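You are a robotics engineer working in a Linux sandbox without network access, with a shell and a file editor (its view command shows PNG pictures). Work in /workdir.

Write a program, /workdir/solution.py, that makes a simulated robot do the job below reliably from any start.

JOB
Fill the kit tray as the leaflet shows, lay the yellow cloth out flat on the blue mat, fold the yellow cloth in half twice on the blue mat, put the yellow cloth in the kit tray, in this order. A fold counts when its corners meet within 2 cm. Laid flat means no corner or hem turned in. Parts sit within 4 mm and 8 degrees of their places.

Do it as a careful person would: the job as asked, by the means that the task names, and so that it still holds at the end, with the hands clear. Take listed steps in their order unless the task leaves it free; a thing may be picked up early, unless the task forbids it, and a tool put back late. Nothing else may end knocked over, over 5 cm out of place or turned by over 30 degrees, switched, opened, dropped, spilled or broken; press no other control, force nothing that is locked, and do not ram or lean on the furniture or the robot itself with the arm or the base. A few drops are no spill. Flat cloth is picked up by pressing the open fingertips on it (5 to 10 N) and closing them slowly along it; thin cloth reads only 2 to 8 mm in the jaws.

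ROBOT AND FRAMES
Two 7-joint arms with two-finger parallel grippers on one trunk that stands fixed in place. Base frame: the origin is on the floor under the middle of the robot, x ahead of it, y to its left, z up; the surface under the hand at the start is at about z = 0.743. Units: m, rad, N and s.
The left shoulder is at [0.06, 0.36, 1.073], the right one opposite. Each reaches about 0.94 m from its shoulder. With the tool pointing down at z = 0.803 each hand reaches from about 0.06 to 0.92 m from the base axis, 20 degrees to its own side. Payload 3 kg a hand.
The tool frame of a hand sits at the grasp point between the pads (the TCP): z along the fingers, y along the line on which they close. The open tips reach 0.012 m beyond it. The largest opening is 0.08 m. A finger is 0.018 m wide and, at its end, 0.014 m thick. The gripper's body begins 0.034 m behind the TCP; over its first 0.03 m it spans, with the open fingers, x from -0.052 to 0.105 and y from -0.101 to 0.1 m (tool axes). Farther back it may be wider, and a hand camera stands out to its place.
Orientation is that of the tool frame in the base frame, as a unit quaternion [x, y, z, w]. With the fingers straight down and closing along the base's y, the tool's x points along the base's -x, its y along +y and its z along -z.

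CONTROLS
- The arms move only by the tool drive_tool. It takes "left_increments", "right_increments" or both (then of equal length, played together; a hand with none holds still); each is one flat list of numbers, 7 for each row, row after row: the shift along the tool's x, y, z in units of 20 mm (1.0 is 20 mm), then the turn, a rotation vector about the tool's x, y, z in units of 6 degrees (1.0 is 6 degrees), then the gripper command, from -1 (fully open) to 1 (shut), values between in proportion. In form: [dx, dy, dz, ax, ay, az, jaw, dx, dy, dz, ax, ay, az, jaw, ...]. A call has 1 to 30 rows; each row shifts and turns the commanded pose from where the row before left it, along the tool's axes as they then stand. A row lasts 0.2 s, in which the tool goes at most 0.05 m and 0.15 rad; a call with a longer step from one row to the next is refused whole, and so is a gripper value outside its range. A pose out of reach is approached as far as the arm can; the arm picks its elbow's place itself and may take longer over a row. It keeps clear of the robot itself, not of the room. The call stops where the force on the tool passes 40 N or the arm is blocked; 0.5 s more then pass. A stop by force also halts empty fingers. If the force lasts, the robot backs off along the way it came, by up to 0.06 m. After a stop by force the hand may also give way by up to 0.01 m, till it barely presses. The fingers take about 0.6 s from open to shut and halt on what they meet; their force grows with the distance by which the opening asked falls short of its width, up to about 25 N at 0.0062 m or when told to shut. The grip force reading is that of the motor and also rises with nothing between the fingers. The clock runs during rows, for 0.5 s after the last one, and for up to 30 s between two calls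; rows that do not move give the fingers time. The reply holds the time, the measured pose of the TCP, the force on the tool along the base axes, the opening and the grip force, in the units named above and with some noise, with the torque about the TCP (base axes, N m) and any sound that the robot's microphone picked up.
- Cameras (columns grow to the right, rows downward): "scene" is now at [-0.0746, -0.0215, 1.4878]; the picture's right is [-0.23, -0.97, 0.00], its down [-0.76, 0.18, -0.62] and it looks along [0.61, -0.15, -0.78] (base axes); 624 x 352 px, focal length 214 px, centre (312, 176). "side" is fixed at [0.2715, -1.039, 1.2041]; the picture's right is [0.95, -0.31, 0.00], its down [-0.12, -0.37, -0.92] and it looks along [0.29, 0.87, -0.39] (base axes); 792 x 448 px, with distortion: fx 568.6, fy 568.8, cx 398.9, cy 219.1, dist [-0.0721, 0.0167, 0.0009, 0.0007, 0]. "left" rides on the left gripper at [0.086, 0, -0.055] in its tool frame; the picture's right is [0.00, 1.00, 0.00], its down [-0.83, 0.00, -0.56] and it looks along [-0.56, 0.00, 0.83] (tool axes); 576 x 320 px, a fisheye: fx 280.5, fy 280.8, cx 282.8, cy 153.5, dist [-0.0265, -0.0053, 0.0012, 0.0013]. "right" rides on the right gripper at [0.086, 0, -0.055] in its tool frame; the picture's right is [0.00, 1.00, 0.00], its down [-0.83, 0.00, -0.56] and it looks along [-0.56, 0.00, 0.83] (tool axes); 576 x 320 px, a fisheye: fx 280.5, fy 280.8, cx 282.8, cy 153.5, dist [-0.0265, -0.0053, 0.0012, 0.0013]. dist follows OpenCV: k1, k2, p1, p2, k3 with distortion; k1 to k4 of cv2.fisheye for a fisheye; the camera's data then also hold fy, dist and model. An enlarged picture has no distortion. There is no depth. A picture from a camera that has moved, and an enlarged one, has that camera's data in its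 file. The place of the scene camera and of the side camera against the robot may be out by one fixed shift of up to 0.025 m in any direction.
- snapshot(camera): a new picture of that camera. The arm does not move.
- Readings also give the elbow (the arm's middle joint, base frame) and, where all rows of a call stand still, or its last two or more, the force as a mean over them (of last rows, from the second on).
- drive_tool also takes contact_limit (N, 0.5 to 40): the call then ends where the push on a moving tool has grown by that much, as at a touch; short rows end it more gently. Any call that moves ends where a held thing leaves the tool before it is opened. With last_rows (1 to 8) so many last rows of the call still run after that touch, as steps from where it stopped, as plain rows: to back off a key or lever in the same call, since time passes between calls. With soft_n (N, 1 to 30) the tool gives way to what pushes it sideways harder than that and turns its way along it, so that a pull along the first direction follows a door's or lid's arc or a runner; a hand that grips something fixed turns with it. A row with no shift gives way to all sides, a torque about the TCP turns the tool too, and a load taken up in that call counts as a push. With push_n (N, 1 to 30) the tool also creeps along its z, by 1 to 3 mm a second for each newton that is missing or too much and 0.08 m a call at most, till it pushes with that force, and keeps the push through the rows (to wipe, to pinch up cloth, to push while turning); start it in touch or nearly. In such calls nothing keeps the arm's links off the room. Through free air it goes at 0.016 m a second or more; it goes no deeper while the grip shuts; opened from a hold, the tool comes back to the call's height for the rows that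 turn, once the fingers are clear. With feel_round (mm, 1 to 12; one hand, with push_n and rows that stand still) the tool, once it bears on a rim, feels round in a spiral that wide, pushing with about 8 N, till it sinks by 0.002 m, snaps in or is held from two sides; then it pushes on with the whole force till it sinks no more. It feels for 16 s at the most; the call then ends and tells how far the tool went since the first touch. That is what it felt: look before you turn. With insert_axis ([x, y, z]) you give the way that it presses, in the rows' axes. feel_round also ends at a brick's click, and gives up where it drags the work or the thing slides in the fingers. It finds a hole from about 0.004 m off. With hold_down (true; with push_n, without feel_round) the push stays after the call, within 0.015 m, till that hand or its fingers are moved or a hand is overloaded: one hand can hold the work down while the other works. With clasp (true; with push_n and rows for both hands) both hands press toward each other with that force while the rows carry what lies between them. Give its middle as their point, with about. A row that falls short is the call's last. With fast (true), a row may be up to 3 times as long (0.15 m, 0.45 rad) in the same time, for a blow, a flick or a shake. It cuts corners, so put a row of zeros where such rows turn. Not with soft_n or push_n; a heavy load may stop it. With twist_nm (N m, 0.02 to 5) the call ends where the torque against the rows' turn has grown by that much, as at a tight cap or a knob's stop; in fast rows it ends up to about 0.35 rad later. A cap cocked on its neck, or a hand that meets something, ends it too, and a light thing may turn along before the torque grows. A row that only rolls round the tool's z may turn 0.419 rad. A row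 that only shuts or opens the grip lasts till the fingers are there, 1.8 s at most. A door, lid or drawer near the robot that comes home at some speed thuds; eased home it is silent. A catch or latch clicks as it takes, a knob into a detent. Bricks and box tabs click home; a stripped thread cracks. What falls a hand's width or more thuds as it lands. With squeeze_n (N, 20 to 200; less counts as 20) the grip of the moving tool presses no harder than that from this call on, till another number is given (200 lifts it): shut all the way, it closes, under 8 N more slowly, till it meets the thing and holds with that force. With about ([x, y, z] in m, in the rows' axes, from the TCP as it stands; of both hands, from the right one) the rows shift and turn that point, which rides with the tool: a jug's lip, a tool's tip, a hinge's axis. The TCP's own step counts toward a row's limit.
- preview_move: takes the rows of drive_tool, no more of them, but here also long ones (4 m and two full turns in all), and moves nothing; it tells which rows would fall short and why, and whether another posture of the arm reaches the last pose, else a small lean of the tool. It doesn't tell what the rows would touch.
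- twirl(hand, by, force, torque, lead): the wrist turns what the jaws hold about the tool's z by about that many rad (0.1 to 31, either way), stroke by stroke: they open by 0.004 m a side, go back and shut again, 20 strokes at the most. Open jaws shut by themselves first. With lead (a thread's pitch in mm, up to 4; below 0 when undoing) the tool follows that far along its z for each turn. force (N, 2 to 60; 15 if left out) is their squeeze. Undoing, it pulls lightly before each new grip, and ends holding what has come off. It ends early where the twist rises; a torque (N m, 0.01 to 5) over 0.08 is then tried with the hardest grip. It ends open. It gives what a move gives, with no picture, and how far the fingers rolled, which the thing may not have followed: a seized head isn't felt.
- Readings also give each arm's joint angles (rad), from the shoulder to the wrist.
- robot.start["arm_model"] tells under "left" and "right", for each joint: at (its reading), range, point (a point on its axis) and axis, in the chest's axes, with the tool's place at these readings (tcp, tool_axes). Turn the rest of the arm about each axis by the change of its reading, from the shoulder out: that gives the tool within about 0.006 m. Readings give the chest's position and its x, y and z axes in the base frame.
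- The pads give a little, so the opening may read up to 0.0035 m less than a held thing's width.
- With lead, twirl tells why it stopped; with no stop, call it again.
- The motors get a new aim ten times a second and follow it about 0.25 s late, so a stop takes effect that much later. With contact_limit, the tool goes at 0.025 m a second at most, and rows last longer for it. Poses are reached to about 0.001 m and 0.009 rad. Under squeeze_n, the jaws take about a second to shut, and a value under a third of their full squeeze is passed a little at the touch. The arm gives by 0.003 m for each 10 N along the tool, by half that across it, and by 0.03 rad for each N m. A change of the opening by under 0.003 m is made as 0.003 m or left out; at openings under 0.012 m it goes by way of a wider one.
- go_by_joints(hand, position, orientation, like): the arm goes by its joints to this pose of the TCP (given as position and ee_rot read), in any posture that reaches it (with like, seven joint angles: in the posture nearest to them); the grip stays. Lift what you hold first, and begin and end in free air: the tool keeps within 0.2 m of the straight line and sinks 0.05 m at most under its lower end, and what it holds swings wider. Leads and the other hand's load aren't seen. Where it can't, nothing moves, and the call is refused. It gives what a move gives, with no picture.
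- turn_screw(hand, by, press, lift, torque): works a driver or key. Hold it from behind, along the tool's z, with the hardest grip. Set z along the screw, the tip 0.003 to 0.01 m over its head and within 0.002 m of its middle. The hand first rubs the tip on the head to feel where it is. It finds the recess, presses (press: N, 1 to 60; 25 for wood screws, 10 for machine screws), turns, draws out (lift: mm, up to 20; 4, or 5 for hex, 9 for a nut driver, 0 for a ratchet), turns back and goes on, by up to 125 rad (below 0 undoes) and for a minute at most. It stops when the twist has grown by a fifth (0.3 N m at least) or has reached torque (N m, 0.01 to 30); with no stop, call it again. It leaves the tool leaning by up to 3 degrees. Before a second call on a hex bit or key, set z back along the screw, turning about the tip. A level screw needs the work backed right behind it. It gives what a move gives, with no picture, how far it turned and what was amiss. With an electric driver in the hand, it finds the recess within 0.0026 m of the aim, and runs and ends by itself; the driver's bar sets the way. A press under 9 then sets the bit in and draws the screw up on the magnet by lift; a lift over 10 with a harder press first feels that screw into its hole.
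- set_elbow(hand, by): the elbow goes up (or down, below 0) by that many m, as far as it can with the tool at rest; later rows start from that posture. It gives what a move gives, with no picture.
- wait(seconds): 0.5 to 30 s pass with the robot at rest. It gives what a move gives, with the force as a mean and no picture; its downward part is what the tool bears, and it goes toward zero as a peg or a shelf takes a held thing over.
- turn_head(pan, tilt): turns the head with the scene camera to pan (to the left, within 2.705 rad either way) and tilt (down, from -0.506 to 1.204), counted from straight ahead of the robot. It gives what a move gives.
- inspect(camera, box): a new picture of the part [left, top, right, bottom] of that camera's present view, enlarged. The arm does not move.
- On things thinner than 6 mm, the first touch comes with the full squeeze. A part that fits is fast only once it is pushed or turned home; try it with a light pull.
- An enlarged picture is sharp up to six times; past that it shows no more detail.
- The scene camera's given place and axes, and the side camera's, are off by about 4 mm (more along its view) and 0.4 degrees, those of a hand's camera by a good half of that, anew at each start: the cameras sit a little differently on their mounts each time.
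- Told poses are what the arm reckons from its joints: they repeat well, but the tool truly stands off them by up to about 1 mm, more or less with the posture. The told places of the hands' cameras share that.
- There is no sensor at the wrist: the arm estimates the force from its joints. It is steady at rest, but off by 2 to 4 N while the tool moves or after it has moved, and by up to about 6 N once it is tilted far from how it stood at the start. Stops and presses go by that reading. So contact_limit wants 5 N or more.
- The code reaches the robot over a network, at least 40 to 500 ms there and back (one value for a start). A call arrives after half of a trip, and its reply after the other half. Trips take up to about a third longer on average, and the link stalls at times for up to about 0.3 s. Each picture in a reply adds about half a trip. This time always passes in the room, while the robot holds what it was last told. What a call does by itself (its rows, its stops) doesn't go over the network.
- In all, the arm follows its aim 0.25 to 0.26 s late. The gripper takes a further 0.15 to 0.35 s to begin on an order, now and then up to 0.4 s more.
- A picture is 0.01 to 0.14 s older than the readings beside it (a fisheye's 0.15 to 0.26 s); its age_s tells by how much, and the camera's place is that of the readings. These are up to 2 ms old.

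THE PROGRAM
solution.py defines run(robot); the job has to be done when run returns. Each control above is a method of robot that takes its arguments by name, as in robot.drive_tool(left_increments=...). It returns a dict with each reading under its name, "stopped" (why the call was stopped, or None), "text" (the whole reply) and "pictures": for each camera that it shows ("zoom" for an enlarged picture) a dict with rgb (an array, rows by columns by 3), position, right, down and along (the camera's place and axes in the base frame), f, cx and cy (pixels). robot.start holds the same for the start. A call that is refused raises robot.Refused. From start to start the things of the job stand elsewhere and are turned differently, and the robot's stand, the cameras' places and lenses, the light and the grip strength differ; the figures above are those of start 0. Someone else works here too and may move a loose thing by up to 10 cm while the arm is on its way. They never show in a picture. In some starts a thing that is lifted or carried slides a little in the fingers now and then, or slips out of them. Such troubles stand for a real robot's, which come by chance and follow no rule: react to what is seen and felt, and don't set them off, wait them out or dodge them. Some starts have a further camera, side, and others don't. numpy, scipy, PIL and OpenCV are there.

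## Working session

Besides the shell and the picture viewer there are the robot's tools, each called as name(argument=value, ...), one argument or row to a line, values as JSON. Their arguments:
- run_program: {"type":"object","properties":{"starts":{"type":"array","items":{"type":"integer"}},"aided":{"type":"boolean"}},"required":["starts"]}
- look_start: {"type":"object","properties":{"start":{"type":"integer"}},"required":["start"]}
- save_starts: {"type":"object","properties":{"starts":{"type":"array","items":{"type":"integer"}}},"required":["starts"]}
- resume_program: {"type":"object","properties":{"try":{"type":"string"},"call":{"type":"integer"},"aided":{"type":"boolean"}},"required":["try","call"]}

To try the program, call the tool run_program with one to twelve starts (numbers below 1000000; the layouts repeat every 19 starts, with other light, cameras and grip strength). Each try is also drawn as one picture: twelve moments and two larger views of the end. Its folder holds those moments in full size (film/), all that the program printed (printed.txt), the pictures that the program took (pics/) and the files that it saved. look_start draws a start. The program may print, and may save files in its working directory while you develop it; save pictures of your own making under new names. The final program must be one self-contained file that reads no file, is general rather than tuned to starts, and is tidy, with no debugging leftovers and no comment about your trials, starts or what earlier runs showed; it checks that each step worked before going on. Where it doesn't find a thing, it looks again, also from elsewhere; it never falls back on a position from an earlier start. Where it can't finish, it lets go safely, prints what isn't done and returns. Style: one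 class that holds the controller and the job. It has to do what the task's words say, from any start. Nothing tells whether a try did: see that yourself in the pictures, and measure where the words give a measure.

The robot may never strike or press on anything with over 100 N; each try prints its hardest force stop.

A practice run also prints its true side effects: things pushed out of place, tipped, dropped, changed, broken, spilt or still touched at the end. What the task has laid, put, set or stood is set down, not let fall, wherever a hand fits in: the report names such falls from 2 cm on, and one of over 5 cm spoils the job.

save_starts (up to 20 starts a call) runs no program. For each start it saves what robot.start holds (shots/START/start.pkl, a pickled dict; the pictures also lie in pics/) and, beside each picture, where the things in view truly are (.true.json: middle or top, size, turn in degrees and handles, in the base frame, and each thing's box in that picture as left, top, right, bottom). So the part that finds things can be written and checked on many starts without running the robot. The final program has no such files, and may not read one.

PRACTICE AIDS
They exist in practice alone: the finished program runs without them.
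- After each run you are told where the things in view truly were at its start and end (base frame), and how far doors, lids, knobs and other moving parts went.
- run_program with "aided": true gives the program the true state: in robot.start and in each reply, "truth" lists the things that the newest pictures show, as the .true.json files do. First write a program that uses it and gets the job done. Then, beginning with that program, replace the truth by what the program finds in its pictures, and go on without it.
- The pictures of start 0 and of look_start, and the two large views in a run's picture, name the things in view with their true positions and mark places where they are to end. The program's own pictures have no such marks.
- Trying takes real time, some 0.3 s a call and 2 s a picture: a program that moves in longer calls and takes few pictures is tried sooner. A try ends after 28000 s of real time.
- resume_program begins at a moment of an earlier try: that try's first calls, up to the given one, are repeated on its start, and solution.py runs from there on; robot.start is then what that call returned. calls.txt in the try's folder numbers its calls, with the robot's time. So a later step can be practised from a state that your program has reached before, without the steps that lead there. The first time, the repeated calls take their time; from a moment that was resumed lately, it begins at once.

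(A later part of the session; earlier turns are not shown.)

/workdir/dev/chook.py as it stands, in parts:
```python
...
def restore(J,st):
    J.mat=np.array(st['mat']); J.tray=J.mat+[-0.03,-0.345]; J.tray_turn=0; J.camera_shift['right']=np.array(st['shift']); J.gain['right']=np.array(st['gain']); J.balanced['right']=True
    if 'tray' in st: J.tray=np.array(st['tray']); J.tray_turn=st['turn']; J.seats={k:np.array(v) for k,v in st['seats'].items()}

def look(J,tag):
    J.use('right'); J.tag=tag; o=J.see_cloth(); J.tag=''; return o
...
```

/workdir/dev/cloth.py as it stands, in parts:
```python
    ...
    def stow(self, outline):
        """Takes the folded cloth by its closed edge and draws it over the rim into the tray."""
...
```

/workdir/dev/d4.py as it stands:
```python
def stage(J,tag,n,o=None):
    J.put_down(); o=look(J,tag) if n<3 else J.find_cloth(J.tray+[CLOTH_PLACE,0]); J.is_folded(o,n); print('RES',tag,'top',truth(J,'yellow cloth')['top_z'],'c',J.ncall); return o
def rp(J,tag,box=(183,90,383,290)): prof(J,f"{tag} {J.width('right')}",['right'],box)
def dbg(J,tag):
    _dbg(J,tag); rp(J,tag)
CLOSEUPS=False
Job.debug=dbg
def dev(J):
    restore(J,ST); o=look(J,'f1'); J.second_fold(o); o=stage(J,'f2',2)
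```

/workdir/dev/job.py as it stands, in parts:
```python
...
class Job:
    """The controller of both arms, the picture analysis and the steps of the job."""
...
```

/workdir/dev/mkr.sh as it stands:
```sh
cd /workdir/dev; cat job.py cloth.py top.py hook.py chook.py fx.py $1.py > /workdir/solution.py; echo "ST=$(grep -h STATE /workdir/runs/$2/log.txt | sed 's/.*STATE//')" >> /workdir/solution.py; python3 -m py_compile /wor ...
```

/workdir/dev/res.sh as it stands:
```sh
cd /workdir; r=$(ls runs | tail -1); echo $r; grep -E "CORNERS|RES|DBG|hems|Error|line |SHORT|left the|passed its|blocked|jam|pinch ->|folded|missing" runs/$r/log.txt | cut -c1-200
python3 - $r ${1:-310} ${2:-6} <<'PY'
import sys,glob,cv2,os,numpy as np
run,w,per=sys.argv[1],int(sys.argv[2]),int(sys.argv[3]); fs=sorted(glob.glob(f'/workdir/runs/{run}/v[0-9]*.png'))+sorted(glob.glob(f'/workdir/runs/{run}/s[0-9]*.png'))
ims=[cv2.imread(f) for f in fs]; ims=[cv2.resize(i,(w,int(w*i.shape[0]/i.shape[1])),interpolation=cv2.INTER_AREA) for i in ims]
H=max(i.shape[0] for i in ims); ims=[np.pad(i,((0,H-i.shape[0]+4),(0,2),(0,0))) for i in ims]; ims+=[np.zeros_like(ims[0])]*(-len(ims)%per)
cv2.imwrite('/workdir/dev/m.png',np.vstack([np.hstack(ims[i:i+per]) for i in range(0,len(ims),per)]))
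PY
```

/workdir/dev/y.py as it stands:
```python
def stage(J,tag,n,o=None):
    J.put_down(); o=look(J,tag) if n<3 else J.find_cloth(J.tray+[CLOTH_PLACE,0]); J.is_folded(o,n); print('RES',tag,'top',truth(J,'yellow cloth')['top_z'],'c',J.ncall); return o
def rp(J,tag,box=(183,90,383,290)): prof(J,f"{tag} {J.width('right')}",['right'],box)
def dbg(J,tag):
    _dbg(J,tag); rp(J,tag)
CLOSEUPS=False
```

```bash
cd /workdir/dev; sed -n 1,340p job.py
```

```text
"""Fills the kit tray, lays the cloth flat, folds it twice and puts it in the tray."""
import cv2
import numpy as np
from scipy.spatial.transform import Rotation

HANDS = ('left', 'right')
SHOULDER = {'left': np.array([0.06, 0.36]), 'right': np.array([0.06, -0.36])}
EASY_YAW = {'left': -65, 'right': 50}
CAMERA_PLACE = np.array([0.086, 0.0, -0.055])
CAMERA_AXIS = np.array([-0.56, 0.0, 0.83])
CLOSE_BOX = (173, 43, 393, 263)
CLOTH_BOX = (110, 0, 456, 250)
CLOSE = 0.19
STRAIGHT_DOWN = -34
TIPS = 0.012

TABLE, MAT, TRAY_FLOOR, RACK, RIM, POST = 0.740, 0.743, 0.744, 0.762, 0.780, 0.778
FUSES = ('yellow', 'blue', 'red', 'green')
TAPE = 'purple'
PARTS = FUSES + (TAPE,)
MAT_SIDES, TRAY_SIDES = (0.42, 0.40), (0.308, 0.228)
CARRY, CARRY_STEP = 0.797, 0.025
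SIDE = 0.30
CLOTH_TOP = MAT + 0.002
TOUCH = 0.7565
SWING = ((0.14, 1), (0.55, 1), (0.96, 1), (0.65, 0.79), (0.38, 0.38), (0.14, 0.12), (0.07, 0.08), (0, 0.06), (0, 0.03), (0, 0))
TRAIL = ((0, 0.42), (0.12, 0.385), (0.24, 0.32), (0.35, 0.23), (0.44, 0.125), (0.51, 0.04), (0.56, 0.018))
UNROLL = ((3, 0.05), (2, 0.05), (1.6, 0.3), (1.1, 0.6), (0.3, 0.55), (0.3, 0.1))
BITE, PLEAT, EDGE, LAYER = 0.039, 0.046, 0.011, 0.0012
STROKE = ((0.005, 0), (0.02, 0.005), (0.032, 0.002))
DRAPE = ((0.18, 0.165), (0.18, 0.138), (0.11, 0.103), (0.05, 0.058), (0.015, 0.023), (0, 0.008))
OVER_RIM = ((0.19, 0.06), (0.04, 0.06), (0, 0.012))
CLOTH_PLACE = -0.04
STRIP_TURN = -38
RELAY = np.array([-0.1, 0.08])
FUSE_RADIUS, FUSE_HEIGHT, FUSE_GRIP = 0.011, 0.050, 0.034
TAPE_RADIUS, TAPE_HEIGHT, TAPE_GRIP = 0.028, 0.019, 0.020

# hue, half range of the hue, least saturation; in pictures balanced on the table top
COLOURS = {'yellow': (45, 15, 0.54), 'red': (3, 16, 0.42), 'green': (128, 36, 0.30),
           'blue': (219, 22, 0.22), 'purple': (280, 28, 0.28)}
TABLE_COLOUR = np.array([1.0, 0.883, 0.68])


class Job:
    """The controller of both arms, the picture analysis and the steps of the job."""

    def __init__(self, robot):
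        self.robot = robot
        self.state = dict(robot.start)
        self.aim, self.opening = {}, {}
        for hand in HANDS:
            self.settle(hand, True)
            self.opening[hand] = self.width(hand) if self.width(hand) > 0.012 else 0.0
        self.gain = {hand: np.ones(3) for hand in HANDS}
        self.camera_shift = {hand: np.zeros(3) for hand in HANDS}
        self.mat = self.tray = self.tray_turn = None
        self.seats, self.parts, self.last_seen, self.mistaken, self.seated = {}, {}, {}, {}, []
        self.balanced, self.calibrated = dict.fromkeys(HANDS, False), dict.fromkeys(HANDS, False)

    # ------------------------------------------------------------------ geometry

    @staticmethod
    def unit(v):
        return v / np.maximum(np.linalg.norm(v, axis=-1, keepdims=True), 1e-9)

    @staticmethod
    def heading(angle):
        return np.array([np.cos(np.radians(angle)), np.sin(np.radians(angle))])

    @staticmethod
    def angle(v):
        return float(np.degrees(np.arctan2(v[1], v[0])))

    @staticmethod
    def nearest(angle, wanted, period=180):
        """The angle, changed by whole periods, that lies nearest to the wanted one."""
        return wanted + (angle - wanted + period / 2) % period - period / 2

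    @staticmethod
    def tool(yaw, pitch=0.0, roll=0.0):
        """Fingers down; the camera faces against yaw, pitch leans the wrist that way, roll lifts the finger at yaw + 90."""
        return Rotation.from_euler('ZYX', [yaw, -pitch, roll], degrees=True) * Rotation.from_quat([0, 1, 0, 0])

    # ------------------------------------------------------------------ controller

    def call(self, name, **arguments):
        reply = getattr(self.robot, name)(**arguments)
        self.state.update(reply)
        return reply

    def position(self, hand):
        return np.array(self.state[hand + '_position'])

    def width(self, hand):
        return self.state[hand + '_gripper_width']

    def settle(self, hand, turned):
        """Takes the measured place as the commanded one, and the measured turn too if it has left the aim."""
        turn = Rotation.from_quat(self.state[hand + '_ee_rot'])
        if not turned and (turn * self.aim[hand][2].inv()).magnitude() < 0.025:
            self.aim[hand] = (self.position(hand), *self.aim[hand][1:])
            return
        yaw, pitch, roll = (turn * self.tool(0).inv()).as_euler('ZYX', degrees=True)
        self.aim[hand] = (self.position(hand), (self.nearest(yaw, EASY_YAW[hand], 360), -pitch, roll), turn)

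    def move(self, *legs, step=0.04, rest=0, **options):
        """Drives through the legs and tells whether the hands arrived.

        A leg gives each hand a dict with some of at, yaw, pitch, roll and jaws, and may set its step or rows.
        """
        hands = [hand for hand in HANDS if any(hand in leg for leg in legs)]
        now = {h: np.r_[self.aim[h][0], self.aim[h][1], self.opening[h]] for h in hands}
        path = {hand: [] for hand in hands}
        for leg in legs:
            goal, rows = {}, 1
            for hand in hands:
                wish, old = leg.get(hand, {}), now[hand]
                goal[hand] = new = np.r_[wish.get('at', old[:3]), [
                    wish.get(name, value) for name, value in zip(('yaw', 'pitch', 'roll', 'jaws'), old[3:])]]
                rows = max(rows, np.linalg.norm(new[:3] - old[:3]) / leg.get('step', step),
                           np.linalg.norm(new[3:6] - old[3:6]) / 8.0)
            rows = leg.get('rows', int(np.ceil(rows - 1e-6)))
            for hand in hands:
                path[hand] += list(np.linspace(now[hand], goal[hand], rows + 1)[1:])
            now = goal
        for hand in hands:
            path[hand] += [now[hand]] * rest
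        for first in range(0, len(path[hands[0]]), 30):
            rows = {hand + '_increments': self.increments(hand, path[hand][first:first + 30]) for hand in hands}
            reply = self.call('drive_tool', **rows, **options)
            stopped = reply['stopped'] or ''
            off = {hand: np.linalg.norm(self.position(hand) - self.aim[hand][0]) for hand in hands}
            for hand in hands:
                if stopped or off[hand] > 0.0012:
                    self.settle(hand, 'now the measured one' in stopped)
            if stopped or max(off.values()) > 0.012 and 'push_n' not in options:
                return False
        return True

    def reach(self, hand, **wish):
        """Moves one hand through free air and takes out what it is then still off."""
        self.move({hand: wish})
        for _ in range(2):
            off = np.linalg.norm(self.position(hand) - wish['at'])
            if off > 0.0007 and not self.state['stopped']:
                self.settle(hand, False)
                self.move({hand: wish})
        return np.linalg.norm(self.position(hand) - wish['at']) < 0.003

    def increments(self, hand, poses):
        rows = []
        for pose in poses:
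            at, _, turn = self.aim[hand]
            new = self.tool(*pose[3:6])
            rows += [*turn.inv().apply(pose[:3] - at) / 0.02, *(turn.inv() * new).as_rotvec() / np.radians(6),
                     np.clip(1 - pose[6] / 0.04, -1, 1)]
            self.aim[hand], self.opening[hand] = (pose[:3], tuple(pose[3:6]), new), pose[6]
        return [float(value) for value in rows]

    def raised(self, hand, z):
        """A leg's entry that takes the hand straight up to z, if it is lower."""
        at = self.aim[hand][0]
        return dict(at=[at[0], at[1], max(at[2], z)])

    def travel(self, hand, wish):
        """Takes the hand up and through free air by its joints, which also gives the arm its usual posture."""
        if self.aim[hand][0][2] < 0.89 or self.opening[hand] != wish.get('jaws', self.opening[hand]):
            self.move({hand: dict(self.raised(hand, 0.9), jaws=wish.get('jaws', self.opening[hand]))}, step=0.05)
        way = np.radians(self.angle(np.subtract(wish['at'][:2], SHOULDER[hand])))
        inward = 1 if hand == 'right' else -1
        like = [inward * way, 0, 0, 2.2, 0, 0.8, inward * (way - np.radians(wish['yaw']))]
        try:
            self.call('go_by_joints', hand=hand, position=[float(value) for value in wish['at']],
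                      orientation=self.tool(wish['yaw'], wish['pitch']).as_quat().tolist(), like=np.array(like).tolist())
        except self.robot.Refused:
            self.move({hand: wish}, step=0.05, rest=2)
        else:
            self.settle(hand, True)

    def aside(self, hand):
        """A leg's entry for the place where a hand waits, out of the other one's way."""
        if hand == 'left':
            return dict(at=[0.48, 0.44, 1.12], yaw=0, pitch=0, roll=0)
        return dict(at=[0.45, -0.45, 1.08], yaw=0, pitch=0, roll=0)

    # ------------------------------------------------------------------ pictures

    def picture(self, hand, box=None):
        if box is None:
            picture = dict(self.call('snapshot', camera=hand)['pictures'][hand])
        else:
            picture = dict(self.call('inspect', camera=hand, box=list(box))['pictures']['zoom'])
        picture['position'] = picture['position'] + self.aim[hand][2].apply(self.camera_shift[hand])
        picture['rgb'] = np.float32(picture['rgb'] * self.gain[hand])
        return picture

    def viewpoint(self, point, distance, yaw, pitch):
        """A leg's entry that has the hand's camera look at the point."""
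        at = np.asarray(point) - self.tool(yaw, pitch).apply(CAMERA_PLACE + distance * CAMERA_AXIS)
        return dict(at=at, yaw=yaw, pitch=pitch, roll=0)

    def balance(self, hand, picture):
        """Sets the camera's colour gains so that the table top to the left of the mat has its usual colour."""
        table = self.plan(picture, self.grid(self.mat + [-0.08, 0.33], 0.11, 0.005), TABLE).reshape(-1, 3)
        table = table[table.min(axis=1) > 20]
        if len(table) > 1000:
            self.gain[hand] = 150 * TABLE_COLOUR / np.median(table, axis=0)
            picture['rgb'] = np.float32(picture['rgb'] * self.gain[hand])
            self.balanced[hand] = True

    @staticmethod
    def project(picture, points):
        ray = np.asarray(points, float) - picture['position']
        x, y, z = ray @ picture['right'], ray @ picture['down'], ray @ picture['along']
        if picture.get('model') == 'fisheye':
            radius = np.hypot(x, y) + 1e-9
            angle = np.arctan2(radius, z)
            scale = angle * (1 + sum(k * angle ** (2 * i + 2) for i, k in enumerate(picture['dist']))) / radius
        else:
            scale = 1 / np.maximum(z, 1e-6)
        return np.stack([picture['cx'] + picture['f'] * x * scale,
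                         picture['cy'] + picture.get('fy', picture['f']) * y * scale], -1)

    @staticmethod
    def grid(centre, half, cell):
        """The x and y of the cells of a square map."""
        steps = np.arange(-round(half / cell), round(half / cell) + 1) * cell
        return np.stack(np.meshgrid(centre[0] + steps, centre[1] + steps, indexing='ij'), -1)

    def plan(self, picture, grid, z, layer=None):
        """The picture, or a layer made of it, as a map of the level plane at z."""
        pixels = np.float32(self.project(picture, np.dstack([grid, np.full(grid.shape[:2], z)])))
        return cv2.remap(picture['rgb'] if layer is None else layer, pixels - 0.5, None, cv2.INTER_LINEAR)

    @staticmethod
    def tint(rgb, colour):
        """From 0 to 1 for each pixel: how well it has the colour."""
        hue, saturation, value = cv2.split(cv2.cvtColor(cv2.GaussianBlur(rgb, (0, 0), 0.7), cv2.COLOR_RGB2HSV))
        if colour == 'grey':
            return np.clip((0.30 - saturation) / 0.14, 0, 1) * np.clip((value - 70) / 30, 0, 1)
        middle, spread, least = COLOURS[colour]
        off = np.abs((hue - middle + 180) % 360 - 180)
        return (np.clip(2.5 - 2 * off / spread, 0, 1) * np.clip(0.5 + (saturation - least) / 0.16, 0, 1)
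                * np.clip((value - 15) / 20, 0, 1))

    @staticmethod
    def ring_mean(layer, cell, inner, outer):
        """The mean of the map over a ring round each cell."""
        n = int(outer / cell) + 1
        radius = np.hypot(*np.mgrid[-n:n + 1, -n:n + 1])
        kernel = np.clip(outer / cell + 0.5 - radius, 0, 1)
        if inner:
            kernel *= np.clip(radius - inner / cell + 0.5, 0, 1)
        return cv2.filter2D(layer, -1, np.float32(kernel / kernel.sum()))

    @staticmethod
    def peak(score, grid):
        """The place and the height of the map's highest peak."""
        i, j = np.unravel_index(np.argmax(score), score.shape)
        near = np.s_[max(i - 4, 0):i + 5, max(j - 4, 0):j + 5]
        weight = np.clip(score[near] - (score[i, j] - 0.08), 0, None)
        return np.tensordot(weight, grid[near], 2) / weight.sum(), float(score[i, j])

    # ------------------------------------------------------------------ finding things

    def rectangle(self, picture, colour, z, sides):
        """The middle and the turn of the rectangle of this colour and size (along x, along y), or None."""
        grid = self.grid(picture['position'], 0.7, 0.002)
        mask = np.uint8(self.plan(picture, grid, z, self.tint(picture['rgb'], colour)) > 0.4)
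        mask = cv2.morphologyEx(mask, cv2.MORPH_CLOSE, np.ones((3, 3), np.uint8))
        for contour in cv2.findContours(mask, cv2.RETR_EXTERNAL, cv2.CHAIN_APPROX_NONE)[0]:
            if cv2.contourArea(contour) * 0.002 ** 2 > 0.5 * sides[0] * sides[1]:
                middle, size, turn = cv2.minAreaRect(np.float32(grid[contour[:, 0, 1], contour[:, 0, 0]]))
                if np.abs(np.sort(size) - np.sort(sides)).max() < 0.03:
                    return np.array(middle), self.nearest(turn, 0, 90)
        return None

    def fuse_score(self, picture, colour, grid, floor):
        """How well a fuse of this colour, standing on the floor at each cell, fits the picture."""
        cell = grid[1, 0, 0] - grid[0, 0, 0]
        tint = self.tint(picture['rgb'], colour)
        levels = [self.plan(picture, grid, floor + height, tint) for height in (0.020, 0.028, 0.036)]
        body = np.min([self.ring_mean(level, cell, 0.005, 0.009) for level in levels], axis=0)
        around = self.ring_mean(levels[1], cell, 0.02, 0.026)
        grey = self.plan(picture, grid, floor + FUSE_HEIGHT, self.tint(picture['rgb'], 'grey'))
        top = self.plan(picture, grid, floor + FUSE_HEIGHT, tint)
        tip = self.ring_mean(grey * (1 - top), cell, 0, 0.004) - 0.5 * self.ring_mean(grey, cell, 0.006, 0.009)
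        return body * (0.45 * (1 - around) + 0.8 * np.clip(tip, 0, 1))

    def lying_fuse(self, picture, colour, grid, floor, free=True):
        """The middle, the score and the tip's direction of the best fit of a fuse that lies on its side."""
        cell = grid[1, 0, 0] - grid[0, 0, 0]
        vivid = self.tint(picture['rgb'], colour) * np.clip(np.ptp(picture['rgb'], axis=2) / 90, 0, 1.2)
        vivid, grey = (self.plan(picture, grid, floor + FUSE_RADIUS, layer)
                       for layer in (vivid, self.tint(picture['rgb'], 'grey')))
        offsets = self.grid((0, 0), 0.036, cell)
        scores = []
        for direction in range(0, 360, 10):
            along, across = offsets @ self.heading(direction), np.abs(offsets @ self.heading(direction + 90))

            def mean(layer, start, end, inner, outer):
                kernel = np.float32((along > start) & (along < end) & (across >= inner) & (across < outer))
                return cv2.filter2D(layer, -1, kernel / kernel.sum())

            body = np.minimum(mean(vivid, -0.02, -0.008, 0, 0.01), mean(vivid, -0.002, 0.014, 0, 0.008))
            outside = (mean(vivid, -0.02, 0.01, 0.012, 0.018) + mean(vivid, -0.03, -0.021, 0, 0.011)
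                       + mean(vivid, 0.015, 0.026, 0.008, 0.014)) / 3
            ends = (mean(grey, -0.025, -0.02, 0, 0.01) + mean(grey, 0.02, 0.025, 0, 0.004)) / 2
            scores.append((0.6 * (body - outside) + 0.8 * ends * np.minimum(2 * body, 1)) * free)
        direction = int(np.argmax([score.max() for score in scores]))
        return *self.peak(scores[direction], grid), 10 * direction

    def tape_score(self, picture, grid, floor):
        cell = grid[1, 0, 0] - grid[0, 0, 0]
        top = self.plan(picture, grid, floor + TAPE_HEIGHT, self.tint(picture['rgb'], TAPE))
        return (self.ring_mean(top, cell, 0.021, TAPE_RADIUS) - self.ring_mean(top, cell, 0.013, 0.020)
                - 0.3 * self.ring_mean(top, cell, TAPE_RADIUS, 0.034))

    def part_score(self, picture, colour, grid, floor):
        if colour == TAPE:
            return self.tape_score(picture, grid, floor)
        return self.fuse_score(picture, colour, grid, floor)

    def seat_score(self, picture, colour, grid):
        """How well the ring of this colour, or for the tape the post, fits the picture at each cell."""
        cell = grid[1, 0, 0] - grid[0, 0, 0]
        bright = picture['rgb'].max(axis=2) / 130
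        if colour == TAPE:
            top = self.plan(picture, grid, POST, self.tint(picture['rgb'], 'grey') * bright)
            return self.ring_mean(top, cell, 0.009, 0.013) - self.ring_mean(top, cell, 0.013, 0.017)
        ring = self.plan(picture, grid, RACK, self.tint(picture['rgb'], colour) * bright)
        return (self.ring_mean(ring, cell, 0.012, 0.0165) - 0.5 * self.ring_mean(ring, cell, 0.008, 0.012)
                - 0.5 * self.ring_mean(ring, cell, 0.0165, 0.021))

    @staticmethod
    def steepest(hand, spot, near, far):
        """The pitch that has the camera look down on the spot as steeply as the arm's reach allows."""
        return float(np.interp(np.linalg.norm(spot[:2] - SHOULDER[hand]), [near, far], [-30, -4]))
```

```bash
cd /workdir/dev; sed -n 340,640p job.py
```

```text
    def overview(self, hand, spot, box=None, distance=0.47):
        """A picture from high above the spot."""
        view = self.viewpoint([*spot, TABLE], distance, 0, self.steepest(hand, spot, 1.07 - distance, 0.82))
        self.travel(hand, dict(view, jaws=0.08))
        self.move({hand: view})
        picture = self.picture(hand, box)
        if self.mat is not None and not self.balanced[hand]:
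            self.balance(hand, picture)
        return picture

    def close_look(self, hand, point, yaw, pitch, **jaws):
        """An enlarged picture of the point from near by."""
        view = dict(self.viewpoint(point, CLOSE, yaw, pitch), **jaws)
        legs = [{hand: self.raised(hand, 0.85)}]
        if abs(yaw - self.aim[hand][1][0]) > 45 and min(pitch, self.aim[hand][1][1]) < -10:
            legs += [{hand: dict(pitch=0)}, {hand: dict(view, pitch=0)}]
        self.move(*legs, {hand: view}, rest=2)
        return self.picture(hand, CLOSE_BOX)

    def find_rectangle(self, colour, z, sides, spots):
        """Looks from above one spot after the other till the whole rectangle is seen."""
        for spot in spots:
            for _ in range(2):
                picture = self.overview('right', spot)
                found = self.rectangle(picture, colour, z, sides)
                if found is not None and np.linalg.norm(found[0] - spot) < 0.12:
                    return found
                grid = self.grid(spot, 0.45, 0.005)
                share = self.ring_mean(self.plan(picture, grid, z, self.tint(picture['rgb'], colour)), 0.005, 0, 0.15)
                middle, score = self.peak(share, grid)
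                if score < 0.4:
                    break
                spot = middle if found is None else found[0]
        raise LookupError(f'nothing {colour} of {sides[0]} by {sides[1]} m is to be seen')

    def find_mat(self):
        """Finds the mat, and once more in balanced colours."""
        self.mat, _ = self.find_rectangle('blue', MAT, MAT_SIDES, np.array([(0.58, -0.07), (0.45, -0.2), (0.65, 0.05)]))
        self.mat, _ = self.find_rectangle('blue', MAT, MAT_SIDES, self.mat + [(0, 0), (-0.05, 0.05)])

    def find_tray(self):
        first = self.mat + [0, -0.35] if self.tray is None else self.tray
        spots = np.array([first, (0.55, -0.4), (0.45, -0.55), (0.6, -0.25)])
        tray, turn = self.find_rectangle('red', RIM, TRAY_SIDES, spots)
        if self.seats and (np.linalg.norm(tray - self.tray) > 0.006 or abs(turn - self.tray_turn) > 2):
            axes = np.stack([self.heading(turn - self.tray_turn), self.heading(turn - self.tray_turn + 90)])
            self.seats = {colour: tray + (seat - self.tray) @ axes for colour, seat in self.seats.items()}
        self.tray, self.tray_turn = tray, turn

    def calibrate(self, hand, point, score, yaw):
        """Corrects the camera's place by what it sees of one thing from two opposite sides."""
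        seen = []
        for side in (yaw - 180, yaw):
            picture = self.close_look(hand, point, side, STRAIGHT_DOWN)
            grid = self.grid(point, 0.02, 0.0005)
            seen.append(self.peak(score(picture, grid), grid))
        error = (seen[1][0] - seen[0][0]) / 2
        if min(seen[0][1], seen[1][1]) > 0.3 and np.linalg.norm(error) < 0.008 and abs(self.aim[hand][1][0] - yaw) < 5:
            self.camera_shift[hand] = self.camera_shift[hand] - self.aim[hand][2].inv().apply([*error, 0])
            self.calibrated[hand] = True

    def find_seats(self):
        """Finds the tray, and in it the four rings and the post."""
        for _ in range(3):
            self.find_tray()
            picture = self.picture('right', (143, 33, 423, 313))
            grid = self.grid(self.tray, 0.17, 0.001)
            found = {c: self.peak(self.seat_score(picture, c, grid), grid) for c in PARTS}
            self.seats.update({c: spot for c, (spot, score) in found.items() if score > 0.3})
            if len(self.seats) == len(PARTS):
                break
        else:
            raise LookupError('the rings and the post of the tray are not to be seen')
        if not self.calibrated['right']:
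            self.calibrate('right', [*self.seats['yellow'], RACK],
                           lambda picture, grid: self.seat_score(picture, 'yellow', grid), 90)

    def find_parts(self, hand, spot, wanted):
        """Notes the loose parts, and the cloth, that are seen from above the spot."""
        picture = self.overview(hand, spot, (123, 0, 443, 300))
        grid = self.grid(spot, 0.3, 0.001)
        coarse = grid[::5, ::5]
        self.cloth_cells = coarse[self.plan(picture, coarse, 0.76, self.tint(picture['rgb'], 'yellow')) > 0.5]
        for colour in PARTS[len(self.seated):]:
            free = np.ones(grid.shape[:2], bool)
            for place in [*self.seats.values(), *self.mistaken.get(colour, [])]:
                free &= np.linalg.norm(grid - place, axis=-1) > 0.02
            place, score = self.peak(self.part_score(picture, colour, grid, TABLE + 0.001) * free, grid)
            if score < 0.55 and colour == wanted != TAPE:
                middle, fit, _ = self.lying_fuse(picture, colour, grid[::2, ::2], TABLE, free[::2, ::2])
                if fit > score:
                    place, score = middle, fit
            if score > (0.35 if colour == wanted else 0.55):
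                self.parts[colour] = place

    def floor(self, spot):
        """The height of what a thing at this spot stands on."""
        if np.all(np.abs(spot - self.tray) < np.array(TRAY_SIDES) / 2):
            return TRAY_FLOOR
        return MAT if np.all(np.abs(spot - self.mat) < np.array(MAT_SIDES) / 2) else TABLE

    # ------------------------------------------------------------------ the kit

    def use(self, hand):
        """Takes the other hand out of the way."""
        other = HANDS[hand == 'left']
        if np.linalg.norm(self.aim[other][0] - self.aside(other)['at']) > 0.02:
            self.travel(other, self.aside(other))

    def fill_tray(self):
        self.find_seats()
        for colour in PARTS:
            if not any(self.advance(colour) for _ in range(16)):
                raise LookupError(f'the {colour} part could not be put in its place')
            self.seated.append(colour)

    def advance(self, colour):
        """Takes the part one step toward its seat, and tells whether it now sits there."""
        if not self.search(colour):
            self.mistaken.clear()
            return False
        hand = 'right' if np.linalg.norm(self.parts[colour] - SHOULDER['right']) < 0.74 else 'left'
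        self.use(hand)
        spot, direction = self.locate(hand, colour)
        if spot is None:
            return False
        if direction is not None:
            if hand == 'right' and np.linalg.norm(spot - self.mat - RELAY) < 0.08 and 55 < direction < 125:
                self.stand_up(colour, spot, direction)
            else:
                self.lay_ready(hand, colour, spot, direction)
        elif self.pick(hand, colour, spot):
            if hand == 'right':
                return self.insert(colour) and self.is_seated(colour)
            self.set_down(hand, colour, TAPE_GRIP if colour == TAPE else FUSE_GRIP)
        return False

    def search(self, colour):
        """Looks for a part where it was last, then over the whole table."""
        spots = [self.mat + offset for offset in ((-0.08, 0.36), (0, 0), (0, -0.35), (0.1, 0.45), (-0.18, 0.2))]
        if colour in self.last_seen:
            spots.insert(0, self.last_seen[colour])
        for spot in spots:
            if colour not in self.parts:
                spot = np.clip(spot, [0.35, -0.55], [0.7, self.mat[1] + 0.5])
                hand = 'left' if spot[1] > self.mat[1] + 0.15 else 'right'
                self.use(hand)
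                self.find_parts(hand, spot, colour)
        return colour in self.parts

    def free_yaw(self, hand, colour):
        """The turn of the hand that keeps the open fingers farthest from the part's neighbours."""
        spot = self.parts[colour]
        others = [place for c, place in self.parts.items() if c not in (colour, TAPE)]
        cloth = self.cloth_cells[np.linalg.norm(self.cloth_cells - spot, axis=1) > 0.018]
        best = self.angle(spot - SHOULDER[hand]) + (0 if hand == 'left' else 20)

        def room(yaw):
            fingers = spot + np.outer([-0.045, -0.03, 0.03, 0.045], self.heading(yaw + 90))
            gaps = [np.linalg.norm(fingers - place, axis=1).min() - FUSE_RADIUS for place in others]
            if len(cloth):
                gaps.append(np.linalg.norm(fingers[:, None] - cloth, axis=2).min() + 0.005)
            if self.floor(spot) == TRAY_FLOOR:
                gaps.append((np.array(TRAY_SIDES) / 2 - np.abs(fingers - self.tray)).min())
            return min(gaps + [0.035]) - 1e-5 * abs(yaw - best)

        return max(best + np.arange(-90, 90, 10), key=room)

    def locate(self, hand, colour):
        """Looks at the part from just above: its place or None, and for a fallen fuse its tip's direction."""
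        yaw = self.free_yaw(hand, colour)
        spot = self.last_seen[colour] = self.parts.pop(colour)
        for _ in range(3):
            floor = self.floor(spot)
            height = TAPE_HEIGHT if colour == TAPE else FUSE_HEIGHT
            picture = self.close_look(hand, [*spot, floor + height], yaw, 0, jaws=0.08)
            grid = self.grid(spot, 0.06, 0.0005)
            seen, score = self.peak(self.part_score(picture, colour, grid, floor), grid)
            if score < 0.85 and colour != TAPE:
                picture = self.close_look(hand, [*spot, floor + 0.03], yaw, self.steepest(hand, spot, 0.64, 0.8))
                middle, fit, direction = self.lying_fuse(picture, colour, self.grid(spot, 0.06, 0.001), floor)
                seen, score = self.peak(self.part_score(picture, colour, grid, floor), grid)
                if fit > max(score, 0.5):
                    return middle, direction
            if score < 0.45:
                break
            if np.linalg.norm(seen - spot) < 0.015:
                return seen, None
            spot = seen
        self.mistaken.setdefault(colour, []).append(spot)
        return None, None

    def holds(self, hand, colour):
        """Whether the part is in the jaws; if not, the place is noted for the search."""
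        diameter = 2 * (TAPE_RADIUS if colour == TAPE else FUSE_RADIUS)
        if self.opening[hand] == 0 and diameter - 0.006 < self.width(hand) < diameter + 0.004:
            return True
        self.last_seen[colour] = self.position(hand)[:2]
        self.mistaken.clear()
        return False

    def let_go(self, hand, jaws):
        self.move({hand: dict(jaws=jaws)}, rest=1)
        self.move({hand: self.raised(hand, 0.86)}, step=0.02)

    def take(self, hand, colour, at, **pose):
        """Comes down on a part, grips it and lifts it."""
        jaws = 0.08 if colour == TAPE else 0.044
        if (self.reach(hand, at=np.add(at, [0, 0, 0.042]), jaws=jaws, **pose)
                and self.move({hand: dict(at=at)}, step=0.005, contact_limit=9)):
            self.move({hand: dict(jaws=0.0)}, rest=2)
        if self.holds(hand, colour):
            self.move({hand: self.raised(hand, at[2] + CARRY - TABLE)}, step=0.02)
        if self.holds(hand, colour):
            return True
        self.let_go(hand, jaws)
        return False

    def pick(self, hand, colour, spot):
        return self.take(hand, colour, [*spot, self.floor(spot) + (TAPE_GRIP if colour == TAPE else FUSE_GRIP)], pitch=0)

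    def set_down(self, hand, colour, grip, **pose):
        """Puts the held part on the mat, where both hands can take it."""
        spots = [self.mat + RELAY + offset for offset in ((0, 0), (0, -0.07), (0.06, -0.03))]
        spot = max(spots, key=lambda s: min([0.09] + [np.linalg.norm(s - p) for p in self.parts.values()]))
        self.move({hand: dict(at=[*spot, CARRY + grip], **pose)}, step=CARRY_STEP)
        if self.holds(hand, colour):
            self.move({hand: dict(at=[*spot, MAT + grip + 0.02])})
            self.move({hand: dict(at=[*spot, MAT + grip - 0.003])}, step=0.003, contact_limit=6)
            self.parts[colour] = spot
        self.let_go(hand, 0.08 if colour == TAPE else 0.044)

    def lay_ready(self, hand, colour, middle, direction):
        """Lays a fallen fuse on the mat with its tip to the left, ready to be stood up."""
        turn = self.nearest(90 - direction, 0, 360)
        yaw = self.nearest(direction, EASY_YAW[hand] - turn / 2)
        if self.take(hand, colour, [*middle, self.floor(middle) + 0.015], yaw=yaw, pitch=0):
            self.set_down(hand, colour, 0.015, yaw=yaw + turn)

    def stand_up(self, colour, middle, direction):
        """Grips a fallen fuse with the hand leaning over its tip, and leans the hand the other way."""
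        if self.take('right', colour, [*middle + 0.009 * self.heading(direction), MAT + 0.017], yaw=direction, pitch=-42):
            self.set_down('right', colour, 0.037, pitch=35)

    def insert(self, colour):
        """Carries the held part to the rack and puts it in its ring or over the post."""
        hand, tape = 'right', colour == TAPE
        grip = TAPE_GRIP if tape else FUSE_GRIP
        self.move({hand: dict(at=[*self.mat + [0, -0.1], CARRY + grip], yaw=90)}, step=CARRY_STEP)
        for _ in range(3):
            if not self.holds(hand, colour):
                return False
            seat = self.seats[colour]
            picture = self.close_look(hand, [*seat + [0, 0.02], POST if tape else RACK], 90, STRAIGHT_DOWN)
            if not self.holds(hand, colour):
                return False
            grid = self.grid(seat, 0.015, 0.0005)
            seat, score = self.peak(self.seat_score(picture, colour, grid), grid)
            if score < 0.3:
                self.set_down(hand, colour, grip)
                self.find_seats()
                return False
            self.seats[colour] = seat
            self.move({hand: dict(at=[*seat, RACK + grip + 0.04], pitch=0)})
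            if not self.holds(hand, colour):
                return False
            if self.lower_tape(seat) if tape else self.lower_fuse(seat):
                self.let_go(hand, 0.066 if tape else 0.032)
                self.last_seen[colour] = seat
                return True
            self.move({hand: self.raised(hand, 0.84)}, step=0.02)
        self.set_down(hand, colour, grip)
        return False

    def lower_fuse(self, seat):
        hand, home = 'right', TRAY_FLOOR + FUSE_GRIP
        self.reach(hand, at=[*seat, home + 0.035])
        self.move({hand: dict(at=[*seat, home - 0.002])}, step=0.003, contact_limit=6)
        if self.position(hand)[2] > home + 0.011:
            self.move({hand: {}, 'rows': 10}, push_n=9, feel_round=5)
        return self.position(hand)[2] < home + 0.012

    def lower_tape(self, seat):
        hand, lowest = 'right', RIM + TIPS + 0.0015
        self.reach(hand, at=[*seat, lowest + 0.02])
        self.move({hand: dict(at=[*seat, lowest])}, step=0.003, contact_limit=6)
        return self.position(hand)[2] < lowest + 0.002

    def is_seated(self, colour):
        floor, height = (RACK, TAPE_HEIGHT) if colour == TAPE else (TRAY_FLOOR, FUSE_HEIGHT)
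        seat = self.seats[colour]
        picture = self.close_look('right', [*seat, floor + height], 0, 0, jaws=0.08)
        grid = self.grid(seat, 0.03, 0.0005)
        spot, score = self.peak(self.part_score(picture, colour, grid, floor), grid)
        return score > 0.35 and np.linalg.norm(spot - seat) < 0.009
```

```bash
cd /workdir/dev; cat hook.py chook.py; tail -5 /workdir/runs/116_start51/calls.txt; cp y.py d4.py; cat >> d4.py <<'E'
Job.debug=dbg
def dev(J):
    restore(J,ST); o=look(J,'f2'); J.stow(o); o=stage(J,'tray',3)
E
sh mkr.sh d4 104_start51
```

```text
import builtins, functools, traceback, pickle, time as _time
_log=open('log.txt','w'); _depth=[0]
def print(*a): builtins.print('  '*_depth[0],*a,file=_log); _log.flush()
def _f(v):
    if isinstance(v,np.ndarray): return str(np.round(v,4).tolist()) if v.size<14 else f'arr{v.shape}'
    if isinstance(v,(float,np.floating)): return '%.4g'%v
    if isinstance(v,dict): return 'pic' if 'rgb' in v else '{'+','.join(f'{k}:{_f(x)}' for k,x in v.items())+'}'
    if isinstance(v,(list,tuple)): return '('+','.join(_f(x) for x in v)+')' if len(v)<12 else f'list{len(v)}'
    return 'fn' if callable(v) else str(v)
def trace(*names):
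    for n in names:
        raw=Job.__dict__[n]; static=isinstance(raw,staticmethod); f=raw.__func__ if static else raw
        def w(self,*a,_f0=f,_n=n,_s=static,**k):
            print(f'{_n}',*map(_f,a),f"t={self.state['time']:.0f} c={self.ncall}"); _depth[0]+=1
            try: r=_f0(*a,**k) if _s else _f0(self,*a,**k)
            finally: _depth[0]-=1
            if r is not None: print(f' {_n} ->',_f(r))
            return r
        setattr(Job,n,w)
Job.ncall=0
_call=Job.call
def call(self,name,**k):
    r=_call(self,name,**k); self.ncall+=name!='preview_move'
    if name not in('snapshot','inspect') and (r.get('stopped') or 'push_n' in k or 'contact_limit' in k):
        hs=[h for h in HANDS if h+'_increments' in k]
        print('~',self.ncall,{a:b for a,b in k.items() if 'incr' not in a},(r['stopped'] or '')[:75],*[f"{h[0]}{r[h+'_position']} F{r[h+'_contact_force']} w{r[h+'_gripper_width']}" for h in hs])
        if 'feel_round' in k: print(r['text'][:400])
    return r
Job.call=call
_move=Job.move
def move(self,*l,**k):
    r=_move(self,*l,**k)
    if not r and not self.state['stopped']: print('SHORT',_f(l[-1]),self.state['left_position'],self.state['right_position'])
    return r
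Job.move=move
_peak=Job.peak
def peak(s,g):
    r=_peak(s,g); print('peak',_f(r)); return r
Job.peak=staticmethod(peak)
def truth(J,name,key=None):
    tr=J.state.get('truth') or []
    for t in (tr['things'] if isinstance(tr,dict) else tr):
        if t['name'].startswith(name) and (key is None or key in t): return t
def run(robot):
    J=Job(robot); t0=_time.time()
    try: dev(J)
    except Exception: _depth[0]=0; print(traceback.format_exc()); builtins.print('EXC',traceback.format_exc()[-200:])
    print('end t',J.state['time'],'calls',J.ncall,'real',round(_time.time()-t0))

Job.nv=0; Job.tag=''
def spread(t):
    k=np.array(t['own_corners'])[:,:2]; D=np.linalg.norm(k[:,None]-k[None],axis=2)
    return [round(D[i,j]*1000) for i,j in((0,1),(2,3),(1,2),(0,3),(0,2),(1,3))]
_outline=Job.outline
def outline(self,pic,centre,*a,**k):
    r=_outline(self,pic,centre,*a,**k); t=truth(self,'yellow cloth'); c=self.mat+[0,0.04] if abs(centre[1]-self.mat[1])<0.2 else centre
    self.dc=c; g=self.grid(c,0.27,0.001); im=np.ascontiguousarray(np.uint8(np.clip(self.plan(pic,g,CLOTH_TOP),0,255))[::-1,::-1,::-1])
    if t:
        for i,kk in enumerate(t['own_corners']): q=px(self,kk); cv2.circle(im,q,4,(0,0,255),1); cv2.putText(im,str(i),(q[0]+6,q[1]),0,0.9,(0,0,255),2)
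    area=0 if r is None else cv2.contourArea(np.float32(r))/0.09
    self.nv+=1; cv2.putText(im,f"{self.nv} {self.tag} {area:.2f}",(5,32),0,1.1,(255,255,255),2); self.im=im; cv2.imwrite(f'v{self.nv:02d}.png',im)
    print(f'VIEW {self.nv} {self.tag} c={self.ncall} area {area:.3f}',t and (t['lies_open'],spread(t),t['top_z']),'j3',self.state['left_joint angles'][2],self.state['right_joint angles'][2])
    pickle.dump(dict(outline=r,truth=t,mat=self.mat,pic={**pic,'rgb':np.uint8(np.clip(pic['rgb'],0,255))}),open(f'o{self.nv:02d}.pkl','wb'))
    return r
Job.outline=outline
def px(J,k): return (int((J.dc[1]+0.27-k[1])*1000),int((J.dc[0]+0.27-k[0])*1000))
_pinch=Job.pinch
def pinch(self,grips,*a,**k):
    if self.nv:
        for h,(p,yaw,jaws) in grips.items(): d=self.heading(yaw+90)*jaws/2; cv2.line(self.im,px(self,p-d),px(self,p+d),(0,255,0),3)
        cv2.imwrite(f'v{self.nv:02d}.png',self.im)
    r=_pinch(self,grips,*a,**k); print('pinch ->',r,[self.width(h) for h in grips]); return r
Job.pinch=pinch
def clear_parts(J):
    P=[truth(J,c+(' tape' if c==TAPE else ' service')) for c in PARTS]
    J.use('right'); J.find_mat(); J.tray=J.mat+[-0.03,-0.345]; J.tray_turn=0; J.seats={'yellow':J.tray+[0.11,-0.0145]}
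    J.calibrate('right',[*J.seats['yellow'],RACK],lambda p,g:J.seat_score(p,'yellow',g),90); J.use('left')
    J.cloth_cells=np.zeros((0,2)); J.parts={c:np.array(t['centre'][:2]) for c,t in zip(PARTS,P) if t}
    for i,c in enumerate(list(J.parts)):
        p=J.parts[c]; yaw=J.free_yaw('left',c); del J.parts[c]; z=0.76 if c==TAPE else 0.774; q=np.array([max(J.mat[0]-0.17,0.36)+0.06*i,J.mat[1]+0.68])
        L=lambda p,z,**k:{'left':dict(at=[*p,z],**k)}
        J.move(L(p,0.86,yaw=yaw,pitch=0,jaws=0.08 if c==TAPE else 0.044),dict(L(p,z),step=0.03),{'left':dict(jaws=0)},step=0.05,rest=2)
        J.move(L(p,0.85),L(np.maximum(p,[0.36,-1]),0.85),L(q,0.85,yaw=-90),L(q,z+0.006),{'left':dict(jaws=0.08)},L(q,0.87),step=0.05)
    print('STATE',dict(mat=J.mat.tolist(),shift=J.camera_shift['right'].tolist(),gain=J.gain['right'].tolist()))
def restore(J,st):
    J.mat=np.array(st['mat']); J.tray=J.mat+[-0.03,-0.345]; J.tray_turn=0; J.camera_shift['right']=np.array(st['shift']); J.gain['right']=np.array(st['gain']); J.balanced['right']=True
    if 'tray' in st: J.tray=np.array(st['tray']); J.tray_turn=st['turn']; J.seats={k:np.array(v) for k,v in st['seats'].items()}

def look(J,tag):
    J.use('right'); J.tag=tag; o=J.see_cloth(); J.tag=''; return o
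def area(o): return cv2.contourArea(np.float32(o))/0.09

def find(J):
    o=look(J,'T1')
    if o is None or o[:,1].mean()>J.mat[1]+0.17:
        c=J.mat+[0.1,0.3] if o is None else o.mean(0); J.use('left'); o=J.see_cloth('left',c-J.mat)
    return o
def state(run):
    import ast
    return ast.literal_eval([l for l in open(f'/workdir/runs/{run}/log.txt') if 'STATE' in l][0].split('STATE')[1].strip())
Job.ns=0
def closeup(J,p,tag,yaw=0,pitch=-10):
    pic=J.close_look('right',[*p,0.745],yaw,pitch,jaws=0.08); im=np.ascontiguousarray(np.uint8(np.clip(pic['rgb'],0,255))[...,::-1]); t=truth(J,'yellow cloth')
    if t:
        for i,k in enumerate(t['own_corners']): q=tuple(int(v) for v in J.project(pic,k)); cv2.circle(im,q,5,(0,0,255),1)
    h,w=im.shape[:2]; s=min(h,w)//3; im=cv2.resize(im[h//2-s:h//2+s,w//2-s:w//2+s],(300,300)); cv2.putText(im,tag,(5,25),0,0.8,(255,255,255),2); J.ns+=1; cv2.imwrite(f's{J.ns:02d}.png',im)
def own(J):
    J.call('snapshot',camera='scene'); t=truth(J,'yellow cloth'); return np.array(t['own_corners'])
Job.debug=lambda J,tag:None
def sidecam(J,tag,p,half=0.2,cam='scene'):
    sc=dict(J.call('snapshot',camera=cam)['pictures'][cam]); H,W=sc['rgb'].shape[:2]
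    p=np.array(p,float); u=J.project(sc,p); r=half/np.linalg.norm(p-sc['position'])*sc['f']
    box=[int(np.clip(v,0,m)) for v,m in zip([u[0]-r,u[1]-r,u[0]+r,u[1]+r],[W,H,W,H])]
    im=np.ascontiguousarray(J.call('inspect',camera=cam,box=box)['pictures']['zoom']['rgb'][...,::-1]); t=truth(J,'yellow cloth')
    h,w=im.shape[:2]; s=min(h,w)//2; im=cv2.resize(im[h//2-s:h//2+s,w//2-s:w//2+s],(400,400))
    cv2.putText(im,tag,(10,24),0,0.8,(0,0,255),2); J.ns+=1; cv2.imwrite(f's{J.ns:02d}.png',im); print(tag,J.position('left'),J.position('right'),t and t['own_corners'])

for _n in ('unroll','smooth','turn_over','unfold'):
    def _w(self,o,*a,_f0=getattr(Job,_n),_n=_n):
        r=_f0(self,o,*a); self.tag=_n[:2]+(str(a[0]) if a else ''); return r
    setattr(Job,_n,_w)
def gaps(J):
    k=np.array(truth(J,'yellow cloth')['own_corners'])[:,:2]; D=np.linalg.norm(k[:,None]-k[None],axis=2)
    return sorted(int(D[i,j]*1000) for i in range(4) for j in range(i))
def show(J,tag,k0=None):
    k=own(J); print('RES',tag,' | '.join('%d %d z%d'%(*(1000*(k[i,:2]-(0 if k0 is None else k0[i,:2]))),1000*(k[i,2]-.744)) for i in range(4))); return k
def prof(J,tag,hands=HANDS,box=(208,170,358,300)):
    ims=[]
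    for h in hands:
        pic=J.call('inspect',camera=h,box=list(box))['pictures']['zoom']; im=np.ascontiguousarray(pic['rgb'][...,::-1]); t=truth(J,'yellow cloth')
        if t:
            for k in t['own_corners']: q=tuple(int(v) for v in np.clip(J.project(pic,k),-999,9999)); cv2.circle(im,q,5,(0,0,255),2)
        im=cv2.resize(im,(460,int(460*im.shape[0]/im.shape[1])),interpolation=cv2.INTER_AREA); ims.append(im[:,::-1] if h=="left" else im)
    im=np.ascontiguousarray(np.vstack([i[40:40+460//len(ims)] if len(ims)>1 else i for i in ims])); cv2.putText(im,tag,(5,24),0,0.8,(0,0,255),2); J.ns+=1; cv2.imwrite(f's{J.ns:02d}.png',im)
164 393.7 s go_by_joints
165 395.0 s drive_tool
166 397.5 s go_by_joints
167 398.3 s drive_tool
168 398.4 s inspect
```

resume_program(
  try="116_start51",
  call=168,
  aided=true,
)

```text
start 51: the program ran to its end; ended at 435 s after 25 calls; force stops 0; side effects: none; picture: runs/117_start51/film.png
truly, at the start (base frame, m): green service fuse middle [0.515, 0.286, 0.765], turned -145.0 degrees; red service fuse middle [0.492, 0.34, 0.765], turned 35.0 degrees; blue service fuse middle [0.385, 0.276, 0.765], turned 121.0 degrees; yellow service fuse middle [0.453, 0.168, 0.765], turned 53.0 degrees; purple tape roll middle [0.441, 0.429, 0.749], turned -129.0 degrees; yellow cloth middle [0.649, 0.293, 0.757], its own corners [[0.666, 0.39, 0.741], [0.646, 0.3, 0.741], [0.603, 0.157, 0.741], [0.578, 0.321, 0.742]], 26% lying open; blue mat top [0.56, -0.07, 0.743], turned -90.0 degrees; kit tray top [0.49, -0.415, 0.744], turned -90.0 degrees
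truly, at the end (base frame, m): green service fuse middle [0.558, 0.608, 0.765], turned 135.0 degrees; red service fuse middle [0.502, 0.61, 0.765], turned -20.0 degrees; blue service fuse middle [0.439, 0.609, 0.765], turned 46.0 degrees; yellow service fuse middle [0.381, 0.609, 0.765], turned -16.0 degrees; purple tape roll middle [0.627, 0.608, 0.749], turned 131.0 degrees; yellow cloth middle [0.489, -0.398, 0.747], its own corners [[0.42, -0.327, 0.745], [0.431, -0.335, 0.758], [0.429, -0.315, 0.745], [0.426, -0.32, 0.745]], 26% lying open; blue mat top [0.56, -0.07, 0.743], turned -90.0 degrees; kit tray top [0.49, -0.415, 0.744], turned -90.0 degrees; kit tray middle [0.53, -0.415, 0.76], turned -90.0 degrees
```

```bash
cd /workdir/dev; sh res.sh 400 4
```

```text
117_start51
 ~ 9 {'push_n': 8} stopped in row 17 (right hand): the held thing left the tool; the commanded r[0.6052, -0.0803, 0.7581] F[-1.5, -0.7, 0.2] w0.0123
 jam [0.0095]
 pinch -> True [0.0095]
 DBG up [0.003] -47 104 z0 | -46 94 z13 | -40 112 z1 | -40 106 z0
 DBG down [0.0032] -69 121 z1 | -56 112 z14 | -60 133 z1 | -63 128 z1
 folded 3 0.1539 0.1571 0.912 [ 3.  2.  2. 11.] [141. 149. 153. 156.]
 RES f3 T [20] c 25
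 CORNERS 3 -6 -2 z1 | 4 -10 z14 | 2 9 z1 | 0 4 z1
 RES tray top 0.763 c 25
```

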